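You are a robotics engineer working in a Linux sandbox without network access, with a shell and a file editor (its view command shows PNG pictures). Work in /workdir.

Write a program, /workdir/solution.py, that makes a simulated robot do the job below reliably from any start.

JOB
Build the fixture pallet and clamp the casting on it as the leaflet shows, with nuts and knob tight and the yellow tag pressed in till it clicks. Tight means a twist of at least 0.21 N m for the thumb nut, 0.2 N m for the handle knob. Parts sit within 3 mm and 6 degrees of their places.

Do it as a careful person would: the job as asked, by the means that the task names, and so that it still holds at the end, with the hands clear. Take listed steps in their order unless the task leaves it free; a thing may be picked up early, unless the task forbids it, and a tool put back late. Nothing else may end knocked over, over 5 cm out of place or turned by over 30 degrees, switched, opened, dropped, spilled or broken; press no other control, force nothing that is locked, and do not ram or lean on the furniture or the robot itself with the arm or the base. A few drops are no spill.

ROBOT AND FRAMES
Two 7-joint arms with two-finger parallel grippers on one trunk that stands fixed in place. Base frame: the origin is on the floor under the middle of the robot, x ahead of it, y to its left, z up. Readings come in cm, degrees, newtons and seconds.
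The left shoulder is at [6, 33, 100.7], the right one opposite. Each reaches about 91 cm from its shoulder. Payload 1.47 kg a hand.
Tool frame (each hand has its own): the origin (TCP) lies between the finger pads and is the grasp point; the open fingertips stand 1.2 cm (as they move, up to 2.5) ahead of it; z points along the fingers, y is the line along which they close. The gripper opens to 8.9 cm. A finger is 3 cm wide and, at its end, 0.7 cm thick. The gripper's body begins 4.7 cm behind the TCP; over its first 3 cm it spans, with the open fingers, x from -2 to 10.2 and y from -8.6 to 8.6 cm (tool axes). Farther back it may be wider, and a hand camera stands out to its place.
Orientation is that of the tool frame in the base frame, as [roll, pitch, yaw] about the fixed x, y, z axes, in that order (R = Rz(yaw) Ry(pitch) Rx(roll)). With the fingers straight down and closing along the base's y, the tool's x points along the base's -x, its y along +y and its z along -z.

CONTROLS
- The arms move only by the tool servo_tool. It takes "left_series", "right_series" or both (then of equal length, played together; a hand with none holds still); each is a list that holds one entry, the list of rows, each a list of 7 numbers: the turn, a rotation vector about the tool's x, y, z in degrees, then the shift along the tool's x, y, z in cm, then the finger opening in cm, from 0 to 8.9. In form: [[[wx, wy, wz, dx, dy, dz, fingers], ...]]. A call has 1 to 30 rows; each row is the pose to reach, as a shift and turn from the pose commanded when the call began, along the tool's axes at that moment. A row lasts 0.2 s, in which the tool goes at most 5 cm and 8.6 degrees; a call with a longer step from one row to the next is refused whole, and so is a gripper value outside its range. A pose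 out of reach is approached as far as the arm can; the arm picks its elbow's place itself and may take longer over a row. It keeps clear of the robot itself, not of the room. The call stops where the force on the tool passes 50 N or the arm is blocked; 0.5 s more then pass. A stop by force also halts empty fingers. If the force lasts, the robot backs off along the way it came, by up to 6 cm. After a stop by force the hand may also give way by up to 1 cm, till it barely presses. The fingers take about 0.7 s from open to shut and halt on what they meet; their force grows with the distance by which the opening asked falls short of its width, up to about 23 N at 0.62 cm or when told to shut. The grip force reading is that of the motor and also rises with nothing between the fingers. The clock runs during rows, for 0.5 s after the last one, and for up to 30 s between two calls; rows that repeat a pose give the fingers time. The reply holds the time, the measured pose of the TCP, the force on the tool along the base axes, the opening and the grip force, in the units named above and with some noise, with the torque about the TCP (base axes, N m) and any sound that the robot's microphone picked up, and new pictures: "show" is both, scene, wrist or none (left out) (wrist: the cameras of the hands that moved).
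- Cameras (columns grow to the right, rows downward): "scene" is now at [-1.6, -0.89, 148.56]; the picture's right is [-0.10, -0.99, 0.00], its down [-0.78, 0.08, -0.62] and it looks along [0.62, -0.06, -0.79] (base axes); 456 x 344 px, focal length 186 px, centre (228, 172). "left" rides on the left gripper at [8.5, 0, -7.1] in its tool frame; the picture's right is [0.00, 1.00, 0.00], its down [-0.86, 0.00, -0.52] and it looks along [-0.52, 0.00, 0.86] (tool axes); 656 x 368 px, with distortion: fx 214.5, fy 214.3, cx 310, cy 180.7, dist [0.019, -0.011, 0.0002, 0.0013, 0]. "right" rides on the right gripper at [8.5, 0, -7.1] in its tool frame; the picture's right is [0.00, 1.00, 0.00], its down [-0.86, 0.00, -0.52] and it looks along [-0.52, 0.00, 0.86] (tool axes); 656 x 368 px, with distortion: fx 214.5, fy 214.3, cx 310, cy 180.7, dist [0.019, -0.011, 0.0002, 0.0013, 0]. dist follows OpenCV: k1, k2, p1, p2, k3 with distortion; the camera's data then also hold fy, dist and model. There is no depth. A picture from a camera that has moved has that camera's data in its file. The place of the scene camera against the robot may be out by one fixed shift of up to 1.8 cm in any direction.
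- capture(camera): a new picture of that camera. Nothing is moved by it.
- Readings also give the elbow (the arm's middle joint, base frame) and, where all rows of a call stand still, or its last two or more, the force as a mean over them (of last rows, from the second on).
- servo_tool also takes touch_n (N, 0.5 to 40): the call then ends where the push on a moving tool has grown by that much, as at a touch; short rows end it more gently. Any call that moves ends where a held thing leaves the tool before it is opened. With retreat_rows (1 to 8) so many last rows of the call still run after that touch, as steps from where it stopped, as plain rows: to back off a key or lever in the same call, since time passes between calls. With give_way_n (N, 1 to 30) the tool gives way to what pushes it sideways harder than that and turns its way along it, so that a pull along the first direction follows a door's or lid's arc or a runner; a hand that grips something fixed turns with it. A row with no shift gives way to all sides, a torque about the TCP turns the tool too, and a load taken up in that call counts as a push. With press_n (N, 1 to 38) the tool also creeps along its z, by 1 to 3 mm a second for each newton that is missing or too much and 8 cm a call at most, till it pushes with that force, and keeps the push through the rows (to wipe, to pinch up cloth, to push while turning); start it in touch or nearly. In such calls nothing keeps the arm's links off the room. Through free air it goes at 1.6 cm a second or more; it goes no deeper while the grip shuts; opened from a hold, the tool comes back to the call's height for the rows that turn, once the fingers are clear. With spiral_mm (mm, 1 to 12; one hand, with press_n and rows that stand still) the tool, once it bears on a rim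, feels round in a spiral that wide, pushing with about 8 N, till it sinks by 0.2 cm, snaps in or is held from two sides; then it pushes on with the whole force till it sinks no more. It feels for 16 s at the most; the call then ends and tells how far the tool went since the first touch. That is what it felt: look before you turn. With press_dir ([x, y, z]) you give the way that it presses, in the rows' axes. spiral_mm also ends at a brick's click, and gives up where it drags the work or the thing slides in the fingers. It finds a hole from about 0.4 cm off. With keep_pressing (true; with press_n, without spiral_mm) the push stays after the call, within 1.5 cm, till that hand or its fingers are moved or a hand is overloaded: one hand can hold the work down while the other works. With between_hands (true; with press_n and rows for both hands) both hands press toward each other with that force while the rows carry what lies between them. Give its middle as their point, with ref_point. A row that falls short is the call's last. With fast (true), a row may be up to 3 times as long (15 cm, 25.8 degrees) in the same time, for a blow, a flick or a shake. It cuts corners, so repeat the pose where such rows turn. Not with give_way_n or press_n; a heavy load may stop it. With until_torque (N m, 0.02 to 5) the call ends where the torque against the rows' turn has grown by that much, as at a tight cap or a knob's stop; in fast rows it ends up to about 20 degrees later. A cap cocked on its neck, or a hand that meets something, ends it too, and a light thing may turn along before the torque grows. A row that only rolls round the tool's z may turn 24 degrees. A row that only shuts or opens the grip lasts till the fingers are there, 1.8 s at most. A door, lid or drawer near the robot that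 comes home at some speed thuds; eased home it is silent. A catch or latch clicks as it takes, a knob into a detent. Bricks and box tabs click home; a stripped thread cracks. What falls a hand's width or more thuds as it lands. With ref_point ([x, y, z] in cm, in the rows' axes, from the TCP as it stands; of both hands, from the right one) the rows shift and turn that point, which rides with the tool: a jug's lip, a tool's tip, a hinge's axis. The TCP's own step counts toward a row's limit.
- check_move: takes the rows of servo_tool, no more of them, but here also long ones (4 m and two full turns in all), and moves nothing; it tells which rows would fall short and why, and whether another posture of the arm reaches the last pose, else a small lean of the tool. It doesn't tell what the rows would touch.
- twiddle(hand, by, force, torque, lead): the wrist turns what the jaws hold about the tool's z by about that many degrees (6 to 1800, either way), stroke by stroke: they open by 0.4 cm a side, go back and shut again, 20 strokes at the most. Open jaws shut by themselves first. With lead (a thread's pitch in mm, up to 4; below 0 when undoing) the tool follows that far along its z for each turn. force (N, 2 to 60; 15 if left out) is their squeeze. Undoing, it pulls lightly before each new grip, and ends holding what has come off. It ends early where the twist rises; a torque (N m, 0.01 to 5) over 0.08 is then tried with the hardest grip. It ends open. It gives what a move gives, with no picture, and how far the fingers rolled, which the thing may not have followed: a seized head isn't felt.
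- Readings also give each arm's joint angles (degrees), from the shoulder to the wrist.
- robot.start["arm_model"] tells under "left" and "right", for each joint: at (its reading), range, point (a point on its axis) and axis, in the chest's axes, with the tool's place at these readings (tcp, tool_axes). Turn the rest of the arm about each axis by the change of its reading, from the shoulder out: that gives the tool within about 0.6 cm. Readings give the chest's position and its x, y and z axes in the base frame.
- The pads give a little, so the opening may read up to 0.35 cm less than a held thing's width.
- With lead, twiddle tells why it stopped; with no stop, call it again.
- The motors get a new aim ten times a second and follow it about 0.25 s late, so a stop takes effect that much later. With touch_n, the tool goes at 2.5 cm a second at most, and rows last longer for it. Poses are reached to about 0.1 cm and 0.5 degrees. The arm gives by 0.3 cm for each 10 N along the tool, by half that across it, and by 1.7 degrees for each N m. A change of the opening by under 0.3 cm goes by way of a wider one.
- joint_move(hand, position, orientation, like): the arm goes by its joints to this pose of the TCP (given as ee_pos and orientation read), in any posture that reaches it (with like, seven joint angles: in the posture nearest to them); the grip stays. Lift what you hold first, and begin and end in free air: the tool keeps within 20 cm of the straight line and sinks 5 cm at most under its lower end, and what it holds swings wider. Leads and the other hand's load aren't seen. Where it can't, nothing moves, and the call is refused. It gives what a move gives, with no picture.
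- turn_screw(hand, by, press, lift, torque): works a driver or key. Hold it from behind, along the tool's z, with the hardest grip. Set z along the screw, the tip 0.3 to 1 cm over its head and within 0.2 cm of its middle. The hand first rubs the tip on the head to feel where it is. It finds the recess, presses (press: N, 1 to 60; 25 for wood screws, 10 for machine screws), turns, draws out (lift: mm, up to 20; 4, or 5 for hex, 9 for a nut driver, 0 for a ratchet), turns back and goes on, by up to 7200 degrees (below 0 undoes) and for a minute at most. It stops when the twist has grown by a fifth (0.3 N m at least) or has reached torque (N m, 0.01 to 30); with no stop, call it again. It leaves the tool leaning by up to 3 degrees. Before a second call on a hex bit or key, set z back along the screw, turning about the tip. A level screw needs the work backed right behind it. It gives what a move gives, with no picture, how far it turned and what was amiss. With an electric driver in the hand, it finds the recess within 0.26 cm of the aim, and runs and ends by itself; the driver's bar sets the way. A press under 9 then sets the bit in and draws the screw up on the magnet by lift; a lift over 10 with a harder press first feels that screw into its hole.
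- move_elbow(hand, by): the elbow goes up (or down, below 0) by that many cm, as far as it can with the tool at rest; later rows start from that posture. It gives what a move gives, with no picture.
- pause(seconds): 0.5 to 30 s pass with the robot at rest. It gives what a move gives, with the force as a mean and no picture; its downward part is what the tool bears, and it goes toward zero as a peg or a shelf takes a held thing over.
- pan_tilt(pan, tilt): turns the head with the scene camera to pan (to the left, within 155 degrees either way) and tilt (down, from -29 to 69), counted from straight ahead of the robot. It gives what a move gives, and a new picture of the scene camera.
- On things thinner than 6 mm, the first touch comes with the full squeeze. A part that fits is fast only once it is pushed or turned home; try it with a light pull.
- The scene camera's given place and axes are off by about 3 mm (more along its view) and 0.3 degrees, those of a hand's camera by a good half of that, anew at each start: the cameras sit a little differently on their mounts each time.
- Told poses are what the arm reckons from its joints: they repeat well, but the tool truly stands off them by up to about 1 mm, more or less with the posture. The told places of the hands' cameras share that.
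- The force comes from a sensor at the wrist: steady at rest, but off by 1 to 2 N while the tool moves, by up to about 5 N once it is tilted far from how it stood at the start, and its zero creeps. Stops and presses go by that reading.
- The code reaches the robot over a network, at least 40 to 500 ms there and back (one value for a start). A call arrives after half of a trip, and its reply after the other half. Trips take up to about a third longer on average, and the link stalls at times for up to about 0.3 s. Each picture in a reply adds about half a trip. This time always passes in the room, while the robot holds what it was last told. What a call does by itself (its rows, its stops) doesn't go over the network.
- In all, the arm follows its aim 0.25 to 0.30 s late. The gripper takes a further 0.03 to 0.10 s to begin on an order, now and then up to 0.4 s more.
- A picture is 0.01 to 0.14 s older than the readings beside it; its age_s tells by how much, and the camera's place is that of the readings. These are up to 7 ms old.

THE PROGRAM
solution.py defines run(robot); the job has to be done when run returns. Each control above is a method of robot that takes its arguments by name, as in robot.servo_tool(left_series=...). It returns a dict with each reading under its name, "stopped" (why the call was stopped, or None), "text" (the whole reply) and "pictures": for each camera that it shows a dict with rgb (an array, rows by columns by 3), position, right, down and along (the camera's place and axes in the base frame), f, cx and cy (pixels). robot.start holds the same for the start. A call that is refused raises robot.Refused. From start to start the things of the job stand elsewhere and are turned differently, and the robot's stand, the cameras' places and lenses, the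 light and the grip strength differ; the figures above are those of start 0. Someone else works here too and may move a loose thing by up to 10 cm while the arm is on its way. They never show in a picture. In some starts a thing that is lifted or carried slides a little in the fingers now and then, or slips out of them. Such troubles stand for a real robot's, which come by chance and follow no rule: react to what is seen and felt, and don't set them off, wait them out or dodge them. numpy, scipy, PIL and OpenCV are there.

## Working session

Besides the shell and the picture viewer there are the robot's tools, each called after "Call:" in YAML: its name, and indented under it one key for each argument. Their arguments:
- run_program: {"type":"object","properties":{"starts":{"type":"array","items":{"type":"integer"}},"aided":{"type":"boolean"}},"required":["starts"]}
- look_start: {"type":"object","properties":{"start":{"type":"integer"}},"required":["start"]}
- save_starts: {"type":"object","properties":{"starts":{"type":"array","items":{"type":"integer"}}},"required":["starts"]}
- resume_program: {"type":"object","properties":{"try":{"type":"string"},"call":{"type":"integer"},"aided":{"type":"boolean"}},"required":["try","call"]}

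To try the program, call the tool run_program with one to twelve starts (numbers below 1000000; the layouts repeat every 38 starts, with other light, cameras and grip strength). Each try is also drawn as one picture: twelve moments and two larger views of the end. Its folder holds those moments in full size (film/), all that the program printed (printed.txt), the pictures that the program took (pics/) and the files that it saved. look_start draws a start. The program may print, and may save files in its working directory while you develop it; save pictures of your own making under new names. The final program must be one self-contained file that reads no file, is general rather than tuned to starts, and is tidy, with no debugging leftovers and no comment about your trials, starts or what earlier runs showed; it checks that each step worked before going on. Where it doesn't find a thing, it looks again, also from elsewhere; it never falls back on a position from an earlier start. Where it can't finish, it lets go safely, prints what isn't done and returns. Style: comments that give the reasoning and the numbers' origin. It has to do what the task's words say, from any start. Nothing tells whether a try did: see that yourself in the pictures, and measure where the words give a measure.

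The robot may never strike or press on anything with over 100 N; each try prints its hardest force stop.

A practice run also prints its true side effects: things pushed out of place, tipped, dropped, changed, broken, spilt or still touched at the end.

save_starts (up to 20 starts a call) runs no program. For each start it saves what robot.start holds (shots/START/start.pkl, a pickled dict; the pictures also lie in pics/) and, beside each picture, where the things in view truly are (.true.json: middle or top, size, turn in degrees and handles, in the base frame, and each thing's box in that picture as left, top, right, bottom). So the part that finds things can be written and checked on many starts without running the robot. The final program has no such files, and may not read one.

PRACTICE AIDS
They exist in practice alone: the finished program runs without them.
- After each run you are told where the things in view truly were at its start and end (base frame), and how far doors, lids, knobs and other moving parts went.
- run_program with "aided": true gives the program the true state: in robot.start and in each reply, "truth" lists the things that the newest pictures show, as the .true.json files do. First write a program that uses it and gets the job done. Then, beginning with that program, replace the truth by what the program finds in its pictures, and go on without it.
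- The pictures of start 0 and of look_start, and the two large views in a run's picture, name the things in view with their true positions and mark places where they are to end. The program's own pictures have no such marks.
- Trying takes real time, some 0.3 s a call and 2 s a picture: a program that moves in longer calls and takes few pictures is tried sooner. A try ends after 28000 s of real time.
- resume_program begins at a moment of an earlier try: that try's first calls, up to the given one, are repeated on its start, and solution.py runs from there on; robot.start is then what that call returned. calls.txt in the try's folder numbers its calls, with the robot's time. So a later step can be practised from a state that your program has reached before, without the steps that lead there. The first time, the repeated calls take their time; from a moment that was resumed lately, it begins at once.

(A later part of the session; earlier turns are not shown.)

```bash
cd /workdir; sed -n 341,700p src/8_job.py; cat dev/footer.py dev/drop.py
```

```text
        arm.line(raised(arm.aim, {SLEEVE: 4, CASTING: 7}.get(thing.shape, 1.5)), 1.0)

    def still_held(self, arm):
        if arm.held and abs(arm.gap - arm.width) > 0.35:
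            raise Mishap(f'the {arm.held.shape.name} slipped from the fingers')

    def carry(self, arm, goal, height):
        """Brings the held part to that height over goal and sees how it sits in the fingers now."""
        self.still_held(arm)
        self.travel(arm, raised(goal, height) @ inverse(arm.hold), show='wrist')
        self.still_held(arm)
        view = arm.view()
        if arm.held.shape is not CASTING:
            self.check_hold(arm, view)
            return view
        for reach in (0.7, 0.2):        # its sag changes as the hand leans to level it
            T, score = fit(CASTING, arm.at @ arm.hold, [view], np.array([1, 1, 1, 6, 6, 4]) * reach, rounds=12)
            snap(f'casting {score:.2f} {(T - arm.at @ arm.hold)[:3, 3]} {turn_of(T[:3, :3] @ (arm.at @ arm.hold)[:3, :3].T)}', CASTING, T, view)  # dev
            if score < 0.3:
                raise Mishap('the casting is not seen well in the hand')
            arm.hold = inverse(arm.at) @ T
            arm.aim = arm.at
            arm.line(raised(goal, height if reach > 0.5 else 4.5) @ inverse(arm.hold), 1.0, 2.5)
            arm.grip(0, show='wrist')
            view = arm.view()
        arm.hold = inverse(arm.at) @ fit(CASTING, arm.at @ arm.hold, [view], (0.15, 0.15, 0.15, 1, 1, 1), rounds=10)[0]
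        return view

    def let_go(self, arm, **options):
        arm.held = None
        arm.grip(min(arm.gap + 2 * CLEARANCE + 0.1, OPEN))
        self.withdraw(arm)
        arm.grip(OPEN, **options)

    def poise(self, arm, goal, height):
        """Lines the held part up over goal, at least that high; returns the tool's pose with the part at goal."""
        tool = goal @ inverse(arm.hold)
        arm.settle(raised(tool, max(arm.at[2, 3] - tool[2, 3], height)))
        return tool

    def set_down(self, plan):
        """Puts the held part on a free spot, to be gripped anew."""
        arm, thing = self.arms[plan.side], plan.thing
        self.carry(arm, plan.goal, SLIDE)
        height = self.poise(arm, plan.goal, 1)[2, 3]
        arm.lower(height - 0.3, 4, height)
        thing.pose = self.world.settled(thing.shape, pose((arm.at @ arm.hold)[None, :3, 3], plan.goal[:3, :3]))[0]
        thing.leaning, thing.moved = False, True
        self.let_go(arm)

    def insert(self, arm, step, seat):
        """Lowers the held part into its bush or onto its stud; tells whether it was felt to go all the way."""
        height = self.poise(arm, seat, step.entry + 1)[2, 3]
        # A nut gets only as far as the thread's start, 0.15 to 0.5 past the stud's tip.
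        home = step.entry - 0.15 if step.screwed else 0.22
        left = arm.lower(height + step.drop, 5, height + step.entry)
        note(f'  insert left {left:.2f} of {step.entry:.2f}', (arm.at - seat @ inverse(arm.hold))[:2, 3], arm.force)  # dev
        self.still_held(arm)
        if left > home:
            guided = arm.feel_round()
            left = arm.lower(height + step.drop, 8)
            note(f'  spiral {guided} left {left:.2f}', (arm.at - seat @ inverse(arm.hold))[:2, 3], arm.force)  # dev
            self.still_held(arm)
            if not (guided or step.screwed or left + step.drop < step.entry - 0.35):
                raise Mishap(f'the {step.shape.name} does not go in')
        return left <= home

    def snapped(self):
        return self.sounds[-1:] == ['snap']

    def click(self, tag):
        """Presses on the tag's top till it is heard to snap in. In a grip, it rather slides between the pads."""
        for force in (12, 20, 28):
            cost, arm, tool = touching(tag.place[None] + TAG.high * Z, self.obstacles(tag), self.arms)
            if not self.snapped() and np.isfinite(cost):
                self.press(arm, tool, force)
                note('  press', force, self.sounds, arm.at[2, 3] - tool[2, 3])  # dev
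                self.let_go(arm)
        if not self.snapped():
            raise Mishap('the tag does not click')

    # ---------------------------------------------------------------- screwing

    def start_thread(self, arm):
        """Turns the held nut with a light push till a pull shows that the thread has caught."""
        for _ in range(4):
            middle = (arm.at @ arm.hold)[:3, 3]
            arc = pose(middle) @ spin(Z, -np.arange(10, 201, 10)) @ pose(-middle) @ arm.aim
            free = strain(arm.side, arc) + self.obstacles().cost(arc, arm.width) < LAST_RESORT
            degrees = max(10 * np.argmin(np.r_[free, False]), 50)
            arm.line(raised(arm.aim, -0.2))         # 4 N, by the arm's give
            turned, _ = arm.swivel(middle, degrees, PITCH * degrees / 360, until_torque=0.15)
            arm.line(raised(arm.aim, 0.2))
            before = arm.at[2, 3]
            arm.line(raised(arm.aim, 0.3))
            note(f'  thread turned {turned:.0f} rise {arm.at[2, 3] - before:.2f}', arm.force)  # dev
            self.still_held(arm)
            if arm.at[2, 3] - before < 0.17:
                arm.line(raised(arm.aim, -0.3))
                return
            arm.swivel(middle, -turned)
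            arm.lower(arm.at[2, 3] - 1, 4, arm.at[2, 3] - 0.3)
            arm.feel_round()
            arm.line(raised(arm.aim, 0.1))
            arm.lower(arm.at[2, 3] - 1, 4, arm.at[2, 3] - 0.3)
        raise Mishap(f'the {arm.held.shape.name} does not take the thread')

    def screwing_grip(self, thing, seat):
        """The hand, its pose at the seat and the stroke that turn a nut fastest."""
        holds, _, costs = grips(thing.shape)
        poses = variants(thing.shape, seat)
        centred = np.linalg.norm(np.cross(holds[:, :3, 3] - Z * np.mean(HANDLES[thing.shape][0][2:]), holds[:, :3, 2]), axis=1) < 0.6
        table = handling(thing.shape, poses, self.obstacles(thing), 1.5, centred)
        stroke = 15 * room_to_turn(table)
        straight = (holds[:, 2, 2] < -0.999) & (abs(holds[:, 0, 3]) < 0.01)
        seconds = 360 * (0.4 / np.where(straight, 24, 8) + 4 / np.maximum(stroke, 1))       # for one turn
        far = np.array([difference(seat, arm.at)[0] for arm in self.arms.values()])
        cost = seconds / 8 + 0.3 * table + 2 * costs + far[:, None, None] / 25
        k, p, g = np.unravel_index(cost.argmin(), cost.shape)
        if not np.isfinite(cost.min()) or stroke[k, p, g] < 30:
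            raise Mishap(f'there is no room to turn the {thing.shape.name}')
        return self.arms[SIDES[k]], poses[p] @ holds[g], stroke[k, p, g]

    def stroke(self, arm, middle, degrees):
        """Turns the gripped nut, fast while it runs freely. Returns how far it got and whether it is tight.

        A slow turn ends where the twist has grown by TWIST, or the pads slip under nearly as much. The hand gives way
        a little at a stop, so this is done till enough twist is still to be read afterwards, or four times.
        """
        idle, twists = arm.twist(middle), []
        turned, stopped = arm.swivel(middle, degrees, until_torque=0.12)
        note(f'  stroke {turned:.0f} {stopped}', arm.force, arm.torque)  # dev
        while stopped and degrees - turned > 10:
            more, stopped = arm.swivel(middle, min(degrees - turned, 120), pace=5, until_torque=TWIST)
            note(f'   slow +{more:.0f} {stopped} twist {arm.twist(middle) - idle:.2f}', arm.force, arm.torque)  # dev
            turned, twists = turned + more, twists + [abs(arm.twist(middle) - idle)]
            stopped |= twists[-1] > 0.8 * TWIST
            if stopped and len(twists) >= (2 if max(twists) > 0.75 * TWIST else 4):
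                return turned, True
        return turned, False

    def tighten(self, thing, seat):
        """Runs a nut down its thread, stroke by stroke, till it is tight."""
        middle, width = thing.place.copy(), HANDLES[thing.shape][0][1]
        arm, tool, degrees = self.screwing_grip(thing, pose((*middle[:2], seat[2, 3])))
        tool_height = tool[2, 3] - seat[2, 3]       # over the nut's middle
        note('screwing', arm.side, degrees, angle(tool[:3, 2], -Z))  # dev
        opening = arm.opening = width + 2 * CLEARANCE + 0.1
        over = raised(tool, middle[2] - seat[2, 3] + 2)
        self.travel(arm, over)
        arm.settle(over)
        if arm.lower(middle[2] + tool_height + 0.08, 7) > 0.3:
            raise Mishap(f'the fingers met something on the way to the {thing.shape.name}')
        arm.aim = pose((*tool[:2, 3], arm.aim[2, 3]), tool[:3, :3])
        for total in range(0, 14 * 360, degrees):       # the longest thread has 10 turns
            arm.grip(0)
            if abs(arm.gap - width) > 0.35:
                raise Mishap(f'the {thing.shape.name} is not on its stud')
            if not total:       # in case the thread has yet to catch
                arm.line(raised(arm.aim, -0.15))
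            turned, tight = self.stroke(arm, middle, degrees)
            if tight:
                thing.pose = seat
                return self.let_go(arm)
            arm.grip(opening)
            arm.swivel(middle, -turned)
            thing.pose = raised(thing.pose, -min(PITCH * turned / 360, thing.place[2] - seat[2, 3]))
            if (lag := arm.aim[2, 3] - tool_height - thing.place[2]) > 0.25:
                arm.line(raised(arm.aim, -lag))
        arm.grip(0)     # it has not taken the thread, so it is lifted off again
        arm.held, arm.hold, thing.pose = thing, inverse(arm.at) @ thing.pose, None
        raise Mishap(f'the {thing.shape.name} does not get tight')

    # ---------------------------------------------------------------- the job

    def inspect(self, step, seat, view, felt):
        """Makes sure from pictures that the part is on its seat, or a nut on its stud; if not, it counts as loose again.

        The pictures tell heights only to 0.5 cm. So if it was felt to go home, it takes more to doubt that.
        """
        world, shape, thing, views = self.world, step.shape, self.at_seat, [view]
        reckoned, thing.pose = thing.pose, None
        while True:
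            world.hide(views, [other for other in world.others() if other.place[2] > seat[2, 3]
                               or np.linalg.norm((other.place - seat[:3, 3])[:2]) > 3])
            reach = (0.06, 0.06, 0.2, 0, 0, 0 if shape.round else 3)
            T, score = max((fit(shape, raised(seat, up), views, reach, rounds=6) for up in span(0, step.entry, 0.8)),
                           key=lambda result: result[1] - (0.15 if felt else 0.03) * (result[0][2, 3] > seat[2, 3] + 0.5))
            proud = T[2, 3] > seat[2, 3] + 0.5
            snap(f'seated {score:.2f} {(T - seat)[:3, 3]} {difference(T, seat)[1]:.1f} felt {felt}', shape, T, views[-1], seat)  # dev
            if len(views) == 2 or felt and not proud and score > 0.55 * SURE[shape]:
                break
            views.append(self.look_at(seat[:3, 3], views))
        self.at_seat = None
        if score > (0.8 if felt and proud else 0.4) * SURE[shape]:
            if proud and not step.screwed or shape is TAG and not (felt or self.snapped()):
                thing.pose, thing.perched = T, True
                return
        elif felt:
            world.identify([thing], views, seat[:3, 3], 12)
            if thing.merit > 0.9 * SURE[shape] and np.linalg.norm((thing.place - seat[:3, 3])[:2]) > 1:
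                return
        else:
            self.seek(thing, seat[:3, 3], views)
            if thing.pose is not None:
                return
        self.at_seat, thing.pose = thing, reckoned

    def bring(self, step, seat):
        """Fetches a part for the step, puts it on its seat and lets go; a nut is left with its thread caught."""
        world, planner = self.world, Planner(self.world, self.arms, step.shape, step)
        things = world.loose(step.shape)
        if all(thing.pose is None for thing in things):
            self.survey_again()
        # One that has fallen on the pallet goes first.
        things = [thing for thing in things if thing.pose is not None and world.floor(thing.place) > PLATE - 1][:1] or things
        for _ in range(5):
            plan = self.fetch(planner, things)
            if plan.final:
                break
            self.set_down(plan)
            things = [plan.thing]
        else:
            raise Mishap(f'the {step.shape.name} does not come to lie well')
        arm, thing, goal = self.arms[plan.side], plan.thing, raised(plan.goal, -step.drop)
        view = self.carry(arm, goal, 7.5 if step.shape is CASTING else step.entry + SLIDE)
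        if step.shape in (POST, TAG, DATUM):
            goal = pose(self.bush_offset(view, goal)) @ goal
        self.at_seat, thing.pose = thing, None
        felt = self.insert(arm, step, goal)
        if step.screwed:
            self.start_thread(arm)
            thing.pose, arm.held = pose((*(arm.at @ arm.hold)[:2, 3], seat[2, 3] + step.entry - 0.4)), None
            arm.grip(arm.gap + 2 * CLEARANCE + 0.1)
            return
        if step.shape is TAG:
            arm.lower(arm.at[2, 3] - 1.2, 10)
        thing.pose = seat
        self.let_go(arm, show='wrist')
        self.inspect(step, seat, arm.view(), felt or step.shape is TAG)
        if not self.at_seat:
            raise Mishap(f'the {step.shape.name} is not on its seat')

    def fit_part(self, step):
        """One step of the leaflet. After a mishap at the seat it first sees how far the part got."""
        seat = self.world.pallet @ step.seat
        for arm in self.arms.values():
            if max(abs(arm.joints[[0, 2, 4]])) > 100:
                self.unwind(arm)
        if self.at_seat:
            if self.at_seat.pose is None:       # it slipped from the fingers there
                self.at_seat.pose = raised(seat, (step.entry - 0.3) * step.screwed)
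            self.inspect(step, seat, self.look_at(seat[:3, 3]), False)
        if not self.at_seat:
            if step.shape in (SLEEVE, CASTING):
                self.clear_round()
            self.bring(step, seat)
        if step.screwed:
            self.tighten(self.at_seat, seat)
        if step.shape is TAG:
            self.click(self.at_seat)
        self.at_seat.placed, self.at_seat = True, None

    def free_hands(self):
        """The hands go up and put down what they hold. Returns what has to be looked for, and where."""
        doubtful = []
        for arm in self.arms.values():
            arm.aim, thing = arm.at, arm.held
            if not thing and arm.opening == 0:
                self.let_go(arm)
            self.withdraw(arm)
            if thing and arm.gap > 0.4:
                arm.width, self.at_seat = float(arm.gap), None
                self.put_aside(arm)
            if thing and thing is not self.at_seat:
                doubtful.append((thing, np.r_[arm.at[:2, 3], TABLE + 2]))
            arm.held = None
            arm.grip(OPEN)
        return doubtful

    def put_aside(self, arm):
        """Sets the held part down in the attitude that it has, on the handiest free spot."""
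        thing, now = arm.held, arm.at @ arm.hold
        spots = np.reshape(Planner(self.world, self.arms, thing.shape).spots(thing, 20)[0], (-1, 1, 3))
        goals = pose(spots, turn(np.outer(np.arange(0, 360, 30), Z)) @ now[:3, :3]).reshape(-1, 4, 4)
        goals = self.world.settled(thing.shape, goals)
        tools = goals @ inverse(arm.hold)
        cost = strain(arm.side, tools) + strain(arm.side, raised(tools, 12)) + np.dot((1 / 30, 1 / 180), difference(tools, arm.at)) \
            + np.minimum(self.obstacles().cost(tools, arm.width), LAST_RESORT)
        self.set_down(Plan(0, thing, arm.side, now, 0, goals[cost.argmin()], False))

    def insist(self, step):
        for attempt in range(7):
            try:
                if attempt:
                    for thing, place in self.free_hands():
                        self.seek(thing, place)
                if attempt == 3:        # something that was moved unseen may be in the way
                    self.survey_again()
                return self.fit_part(step)
            except (Mishap, self.robot.Refused) as mishap:
                print(f'{step.shape.name}: {mishap}')
                note('MISHAP', mishap)  # dev
        raise Mishap(f'the {step.shape.name} could not be fitted')

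    def leave(self):
        for _ in range(3):
            with contextlib.suppress(Mishap, self.robot.Refused):
                if any(arm.opening < OPEN for arm in self.arms.values()):
                    self.free_hands()
                for arm in self.arms.values():
                    self.fly(arm, PARKED[arm.side])
                return


def run(robot):
    job, left = Job(robot), list(STEPS)
    begin(job, left)  # dev
    try:
        job.survey()
        while left:
            checkpoint(job, left[0])  # dev
            job.insist(left[0])
            left.pop(0)
    except (Mishap, robot.Refused) as mishap:
        print(f'Stopped: {mishap}. Not done:', ', '.join(step.shape.name for step in left))
    if job.world:
        job.leave()


# ================================================================ development only
import base64, os, pickle, time, traceback, zlib
np.set_printoptions(precision=2, suppress=True, linewidth=200)
DEV = dict(n=0, t=0.0, snaps=[], sheet=0, mishaps=0, job=None, real=time.time(), cpu=time.process_time())
SHAPES = {s.name: s for s in RESTS}
Thing.__repr__ = lambda t: f'<{t.shape.name} ' + ('?' if t.pose is None else f'{t.place} z{t.pose[:3, 2]} yaw {bearing(t.pose[:3, 0]):.0f} m{t.merit:.2f}' + ' lean' * t.leaning + ' placed' * t.placed) + '>'
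World.__repr__ = lambda w: '\n    '.join([f'rack {None if w.rack is None else (w.rack[:3, 3], bearing(w.rack[:3, 0]))} leaflet {w.leaflet[:3, 3]}'] + [repr(t) for t in w.things])
Plan.__repr__ = lambda p: f'{p.thing} {p.side} cost {p.cost:.1f} ' + (f'final {p.final} lean {angle(p.grasp[:3, 2], -Z):.0f}->{angle((p.goal @ inverse(p.hold))[:3, 2], -Z):.0f} w {p.width} hold {p.hold[:3, 3]} goal {p.goal[:3, 3]}' if np.isfinite(p.cost) else '')


class Spy:
    def __init__(self, robot):
        self.robot, self.start, self.Refused = robot, robot.start, robot.Refused

    def __getattr__(self, name):
        def call(**k):
            if time.time() - DEV['real'] > CONFIG.get('limit', 4200):
                raise SystemError('real time limit')
            short = {a: (f'{len(b[0])}rows last {np.round(b[0][-1], 2).tolist()}' if a.endswith('series') else b) for a, b in k.items() if b != 'none'}
            try:
                r = getattr(self.robot, name)(**k)
            except Exception as e:
                note('REFUSED', name, short, e)
                raise
            DEV['n'] += 1
            DEV['t'] = r.get('time_s', DEV['t'])
            sides = [s for s in SIDES if s + '_series' in k or k.get('hand') == s]
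            text = ' | '.join(l for l in r['text'].splitlines() if not l.startswith(('left_', 'right_', 'time_s', 'chest', 'head')) and 'joints allow' not in l)
            DEV['truth'] = r.get('truth') or DEV.get('truth')
            for s in sides:
                arm = DEV['job'].arms[s]
                if arm.held and r.get('truth'):
                    at = pose(np.array(r[s + '_ee_pos']) - arm.error, Rotation.from_euler('xyz', r[s + '_orientation'], degrees=True).as_matrix())
                    text = true_of(arm.held.shape, at @ arm.hold, at[:3, :3]) + ' ' + text
            with open('calls.log', 'a') as f:
                f.write(f"{DEV['n']} t={DEV['t']} real={time.time() - DEV['real']:.0f} {name} {short} " + ' '.join(
                    f"p={r[s + '_ee_pos']} o={r[s + '_orientation']} F={r[s + '_force']} T={r[s + '_torque']} gap={r[s + '_finger_gap']} j={r[s + '_joint angles']}" for s in sides) + f' {text}\n')
            return r
        return call


def true_of(shape, T, axes=np.eye(3)):
    mine = [t for t in DEV.get('truth') or [] if shape.name in t['name']]
    t = min(mine, key=lambda t: np.linalg.norm(t['centre'] - T[:3, 3]), default=None)
    if t is None or np.linalg.norm(t['centre'] - T[:3, 3]) > 6:
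        return ''
    return f"TRUE{(t['centre'] - T[:3, 3]) @ axes} tilt {t['tilt']}/{angle(T[:3, 2], Z):.0f}" + ('' if shape.round else f" yaw {wrap(t['yaw'] - bearing(T[:3, 0]), 36 if shape is CASTING else 180):.0f}")


def note(*a):
    with open('notes.txt', 'a') as f:
        f.write(f"[{DEV['n']} {DEV['t']:.0f}s cpu{time.process_time() - DEV['cpu']:.0f}] " + ' '.join(f'{x:.2f}' if isinstance(x, float) else str(x) for x in a) + '\n')
    if a[0] == 'MISHAP':
        DEV['mishaps'] += 1
        if DEV['mishaps'] >= CONFIG.get('mishaps', 99):
            raise SystemError('too many mishaps')


def snap(text, shape, T, view, prior=None, size=200):
    k = DEV['sheet'] * 40 + len(DEV['snaps'])
    note(f'  snap{k}', shape.name, text, true_of(shape, T))
    pickle.dump(dict(k=k, text=text, shape=shape.name, T=T, prior=prior, told=view.told, mount=view.mount, free=cv2.imencode('.png', view.open)[1], call=DEV['n']), open('snaps.pkl', 'ab'))
    u, v, d = view.project(T[None, :3, 3])
    half = (shape.radius * 1.3 + .8) * view.K[0, 0] / d[0]
    s = size / 2 / half
    A = np.array([[s, 0, size / 2 - s * u[0]], [0, s, size / 2 - s * v[0]]])
    im = (255 * (cv2.warpAffine(view.rgb[:, :, ::-1], A, (size, size), flags=cv2.INTER_CUBIC) / 255.) ** .8).astype(np.uint8)
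    TT, E = shape.facing(T[None], view.eye)
    E = shape.outlines[E]
    u, v, _ = view.project(E[..., :3], TT)
    for a, b, w in zip(u[0], v[0], np.abs(E[..., 3:]).sum(-1)[0]):
        if w:
            cv2.circle(im, (int((a * s + A[0, 2]) * 16), int((b * s + A[1, 2]) * 16)), 12, (255, 0, 255), -1, cv2.LINE_AA, 4)
    for c, w in (((0, 0, 0), 3), ((0, 255, 255), 1)):
        cv2.putText(im, f"{k} c{DEV['n']} {' '.join(text.split()[:2])}", (2, 12), 0, .42, c, w)
    DEV['snaps'].append(im)
    ims = DEV['snaps'] + [0 * im] * (-len(DEV['snaps']) % 8)
    cv2.imwrite(f"snaps{DEV['sheet']}.jpg", np.vstack([np.hstack(ims[i:i + 8]) for i in range(0, len(ims), 8)]), [cv2.IMWRITE_JPEG_QUALITY, 92])
    if len(DEV['snaps']) == 40:
        DEV['snaps'], DEV['sheet'] = [], DEV['sheet'] + 1


def checkpoint(job, step):
    w = job.world
    state = dict(n=DEV['n'], step=STEPS.index(step), pallet=w.pallet, rack=w.rack, leaflet=w.leaflet,
                 things=[{k: v for k, v in vars(t).items() if k not in ('shape', 'views')} for t in w.things],
                 arms={s: (a.mount, a.error, a.aim, a.opening) for s, a in job.arms.items()})
    pickle.dump(state, open(f"state{state['step']:02d}.pkl", 'wb'))
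    note(f"=== step {state['step']} {step.shape.name} real {time.time() - DEV['real']:.0f}")


def restore(job, state):
    job.world = w = World(state['pallet'])
    w.rack, w.leaflet, DEV['n'] = state['rack'], state['leaflet'], state['n']
    for t, d in zip(w.things, state['things']):
        vars(t).update(d)
    for s, a in job.arms.items():
        a.mount, a.error, a.aim, a.opening = state['arms'][s]
        a.read(a.reply)


def begin(job, left):
    DEV['job'] = job
    if 'steps' in CONFIG:
        left[:] = [STEPS[i] for i in CONFIG['steps']]
    if 'state' in CONFIG:
        state = pickle.loads(zlib.decompress(base64.b64decode(CONFIG['state'])))
        left[:] = [s for s in left if STEPS.index(s) >= state['step']]
        job.survey = lambda: restore(job, state)


_run = run


def run(robot):
    try:
        _run(Spy(robot))
    except Exception:
        note('CRASH', traceback.format_exc())
        print(traceback.format_exc()[-100:])
    note('END real', time.time() - DEV['real'])
    print(f"sim {DEV['t']:.0f} real {time.time() - DEV['real']:.0f} cpu {time.process_time() - DEV['cpu']:.0f} calls {DEV['n']}")


# ---- drop test: each listed step's part is let fall once on its way; nuts are only started
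_follow, _insist, _seek = follow, Job.insist, Job.seek


def follow(paths, **options):
    arm = next(iter(paths))
    if len(paths) == 1 and arm.held and DEV.get('drop') is arm.held.shape and len(paths[arm]) > 11 and 'touch_n' not in options:
        DEV['drop'] = None
        n = int(RANDOM.integers(8, 11))
        rows = arm.rows(paths[arm][:n])
        rows[n - 2:, 6] = min(arm.width + 1.5, 8.9)
        arm.read(arm.robot.servo_tool(**{arm.side + '_series': [rows.tolist()]}))
        arm.aim = arm.at
        reply = dict(_follow({arm: np.array([arm.aim])}), stopped='drop test')
        note('DROP', arm.held.shape.name, arm.at[:3, 3], arm.gap)
        return reply
    return _follow(paths, **options)


def insist(self, step):
    DEV['drop'] = step.shape if STEPS.index(step) in CONFIG.get('drops', []) else None
    DEV['mishaps'] = 0
    try:
        _insist(self, step)
    except (Mishap, SystemError) as e:
        if 'real time' in str(e):
            raise
        note('FAILED', e)
        with contextlib.suppress(Mishap):
            self.free_hands()
        self.at_seat = None
        if step.shape in (PILLAR, SPIGOT, BLOCK, SLEEVE, CASTING, FINGER, WASHER):
            DEV['skip'] = True


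def seek(self, thing, place, views=()):
    _seek(self, thing, place, views)
    note('FOUND', thing, 'truth', [(t['centre'], t['tilt']) for t in DEV.get('truth') or [] if t['name'] == thing.shape.name])


def tighten(self, thing, seat):
    for a in self.arms.values():
        if a.opening < OPEN:
            self.let_go(a)


Job.insist, Job.seek, Job.tighten = insist, seek, tighten
```

```bash
cd /workdir; sed -n 40,66p src/7_plan.py; cat dev/t12.py; cat dev/t31.py; ls runs/019* runs/019_start1 | head -80; nproc
```

```text
@functools.cache
def grips(shape):
    """All useful tool poses in the part's frame, with the width gripped and a cost that falls as the hold gets firmer.

    The tool may be pitched about the closing line, and the pads may sit off the middle to get by a neighbour.
    """
    poses, widths, costs = [], [], []
    for frame, width, low, high, *extra in HANDLES[shape]:
        tip, half = fingertip(width), (high - low) / 2
        pitches = [0] if shape is CASTING else np.arange(-90, 91, 15) if shape in REVERSIBLE else np.arange(-180, 180, 15)
        asides = [0] if shape is CASTING else np.arange(-3, 4) * 0.6 if half > 2 else np.arange(-2, 3) * 0.5
        pitch, aside, depth = grid(pitches, asides, np.arange(min(0.1, 1.5 - half), max(1.4, half), 0.3 if half > 1 else 0.2)).T
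        T = pose(Z * (low + half), turn(np.outer(pitch, Y)) @ DOWN) @ pose(np.c_[aside, 0 * aside, depth - tip])
        x, _, z = np.moveaxis(apply(inverse(T), np.outer(span(low, high, 0.05), Z)), -1, 0)
        inward = np.minimum.reduce([tip - z, 4.3 - tip + z, 1.6 - abs(x), 0.7 * (1.2 + tip - z - abs(x))])
        touching, safely = ((inward > margin).mean(1) * 2 * half for margin in (0.05, 0.4))
        T = frame @ T
        free = ~shape.holds(apply(T, np.vstack(hand_points(width + 0.5, width + 0.5))), 0.1).any(1)
        good = (touching >= min(1.3 * half, 1.6)) & (free | (shape is CASTING))
        poses += list(T[good])
        widths += [width] * good.sum()
        firmness = np.minimum((touching + safely) / 2 / min(2 * half, 3.4), 1)
        costs += list((2.4 * (1 - firmness) ** 1.5 + 0.35 * abs(aside) + sum(extra))[good])
    return np.array(poses), np.array(widths), np.array(costs)

"""offline planner test: plays the whole job on the survey data with ideal moves"""
from lib import *
cv2.setNumThreads(1)
class A: pass
def note(*a): pass
def one(run):
    views,scene,truth,P,err=calibrated(run); W=World(P); W.rack,W.leaflet=pickle.load(open(run+'/fix.pkl','rb'))
    for th,(n,T,m,l) in zip(W.things,pickle.load(open(run+'/found.pkl','rb'))): th.pose,th.merit,th.leaning=T,m,l
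    arms={s:A() for s in SIDES}
    for s in SIDES: arms[s].at=PARKED[s]; arms[s].side=s
    J=Job.__new__(Job); J.world=W; J.arms=arms
    out=[f'{run.split("start")[1]} {P[0,3]:.0f},{P[1,3]:.0f}:']; t0=time.time(); worst=[0]; hops=[0]
    def show(p):
        a,b=angle(p.grasp[:3,2],-Z),angle((p.goal@inverse(p.hold))[:3,2],-Z); worst[0]=max(worst[0],p.cost,3.5*(max(a,b)>31))
        out.append(f'{p.side[0]}{p.cost:.1f}'+(f'[{a:.0f},{b:.0f}]' if a>1 or b>1 else ''))
    def aside(th):
        p=Planner(W,arms,th.shape).best([th]); out.append(f'<{th.shape.name.split()[-1][:4]} ')
        if p.cost<LAST_RESORT: show(p); th.pose=p.goal; th.leaning=False; th.moved=True; hops[0]+=1
        out.append('>'); worst[0]=9; return p.cost<LAST_RESORT
    def fetch(pl,things):
        for _ in range(6):
            p=pl.best(things)
            if p.cost>LAST_RESORT:
                if any(aside(o) for o in pl.in_the_way(things)): continue
                c,th,arm,tool,shift=min((w for t in things if pl.at_start(t)[1].min()>LAST_RESORT for w in pl.drags(t)),key=lambda w:w[0],default=[np.inf]*5)
                if c<LAST_RESORT:
                    out.append(f'DRAG({c:.1f} {th.place[:2]} {shift[:2]} {arm.side[0]}@{angle(tool[:3,2],-Z):.0f})'); worst[0]=9
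                    T=pose(shift)@th.pose
                    if th.leaning: T=W.settled(th.shape,pose(T[:3,3],turn(Z*bearing(T[:3,0])))[None])[0]
                    th.pose,th.leaning=T,False; continue
            break
        return p
    def set_down(p):
        out.append(f'<pre {p.thing.shape.name.split()[-1][:4]} '); worst[0]=9
        if np.isfinite(p.cost): show(p); p.thing.pose=p.goal; p.thing.leaning=False; p.thing.moved=True; hops[0]+=1
        else: out.append('INF')
        out.append('>')
    J.fetch,J.set_down=fetch,set_down
    for st in STEPS:
        seat=P@st.seat; pl=Planner(W,arms,st.shape,st)
        things=[t for t in W.loose(st.shape) if t.pose is not None]
        before=len(out); worst[0]=0; out.append(' '+st.shape.name.split()[-1][:4]+':')
        if not things: out.append('NONE'); continue
        if st.shape in (SLEEVE,CASTING): J.clear_round()
        for hop in range(7):
            p=fetch(pl,things)
            if not np.isfinite(p.cost): worst[0]=9; out.append(f'INF(goal {pl.at_goal(())[1].min():.1f}, start {[round(float(pl.at_start(t)[1].min()),1) for t in things]} {[t.place.round(1).tolist() for t in things]})'); break
            show(p)
            p.thing.pose=p.goal if p.final else W.settled(st.shape,p.goal[None])[0]; p.thing.leaning=False; p.thing.moved=True; things=[p.thing]
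            if p.final: break
            out.append('>'); hops[0]+=1
        p.thing.pose=seat; p.thing.placed=True
        if st.screwed:
            try:
                arm,tool,stroke=J.screwing_grip(p.thing,seat); out.append(f'({arm.side[0]}{stroke}@{angle(tool[:3,2],-Z):.0f})'); worst[0]=max(worst[0],3.5*(stroke<100))
            except Mishap as m: out.append('(NOSCREW)'); worst[0]=9
        if worst[0]<3.5: del out[before:]
    return ''.join(out)+f' hops {hops[0]} {time.time()-t0:.0f}s'
if __name__=='__main__':
    from multiprocessing import Pool
    with Pool(2) as p:
        for o in p.imap(one,RUNS if len(sys.argv)<2 else [r for r in RUNS if r.split('start')[1] in sys.argv[1:]]): print(o)
"""planner diagnosis from a saved state: run:state:step:x,y"""
from lib import *
def note(*a): pass
class A: pass
def load(run,n):
    st=pickle.load(open(f'/workdir/runs/{run}/state{int(n):02d}.pkl','rb')); W=World(st['pallet']); W.rack,W.leaflet=st['rack'],st['leaflet']
    for t,d in zip(W.things,st['things']): vars(t).update(d)
    arms={s:A() for s in SIDES}
    for s in SIDES: arms[s].at=PARKED[s]; arms[s].side=s
    return W,arms
def topview(W,c,half=16,s=12,marks=()):
    H=W.heights(); i,j=int(c[0]/CELL),int((c[1]+100)/CELL); k=int(half/CELL)
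    im=cv2.applyColorMap(np.uint8(np.clip((H[i-k:i+k,j-k:j+k][::-1,::-1]-TABLE)/12,0,1)**.6*255),cv2.COLORMAP_TURBO)
    return cv2.resize(im,(2*half*s,2*half*s),interpolation=cv2.INTER_NEAREST)
if __name__=='__main__':
    ims=[]
    for a in sys.argv[1:]:
        run,n,k,c=a.split(':'); W,arms=load(run,n); st=STEPS[int(k)]; c=np.array(eval(c))
        th=min((t for t in W.loose(st.shape) if t.pose is not None),key=lambda t:np.linalg.norm(t.place[:2]-c),default=None)
        if th is None: print(a,'none'); continue
        pl=Planner(W,arms,st.shape,st); starts,table=pl.at_start(th)
        free=Obstacles(np.full_like(W.heights(),W.floor(th.place))); t2=handling(st.shape,starts,free,12)+pl.grip_costs
        p=pl.best([th])
        print(a,th.shape.name,th.place,th.pose[:3,2],'start',table.min((1,2)),np.isfinite(table).sum(),'in the open',t2.min((1,2)),'best',p.cost,'goal',pl.at_goal([th])[1].min((1,2)))
        ims.append(label(topview(W,th.place,s=10),a[9:]))
    mos(ims,'/tmp/v.png',4)
runs/019_start1:
calls.log
calls.txt
film
film.png
notes.txt
pics
printed.txt
snaps.pkl
snaps0.jpg
snaps1.jpg
snaps2.jpg
snaps3.jpg
solution.py
state00.pkl
state01.pkl
state02.pkl
state03.pkl
state04.pkl
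state05.pkl
state06.pkl
state07.pkl
state08.pkl
state09.pkl
state10.pkl
state11.pkl
state12.pkl
state13.pkl
state14.pkl
state15.pkl
state16.pkl
state17.pkl
state18.pkl
state19.pkl

runs/019_start1:
calls.log
calls.txt
film
film.png
notes.txt
pics
printed.txt
snaps.pkl
snaps0.jpg
snaps1.jpg
snaps2.jpg
snaps3.jpg
solution.py
state00.pkl
state01.pkl
state02.pkl
state03.pkl
state04.pkl
state05.pkl
state06.pkl
state07.pkl
state08.pkl
state09.pkl
state10.pkl
state11.pkl
state12.pkl
state13.pkl
state14.pkl
state15.pkl
state16.pkl
state17.pkl
state18.pkl
state19.pkl

runs/019_start13:
calls.log
calls.txt
film
film.png
notes.txt
pics
printed.txt
snaps.pkl
snaps0.jpg
2
```

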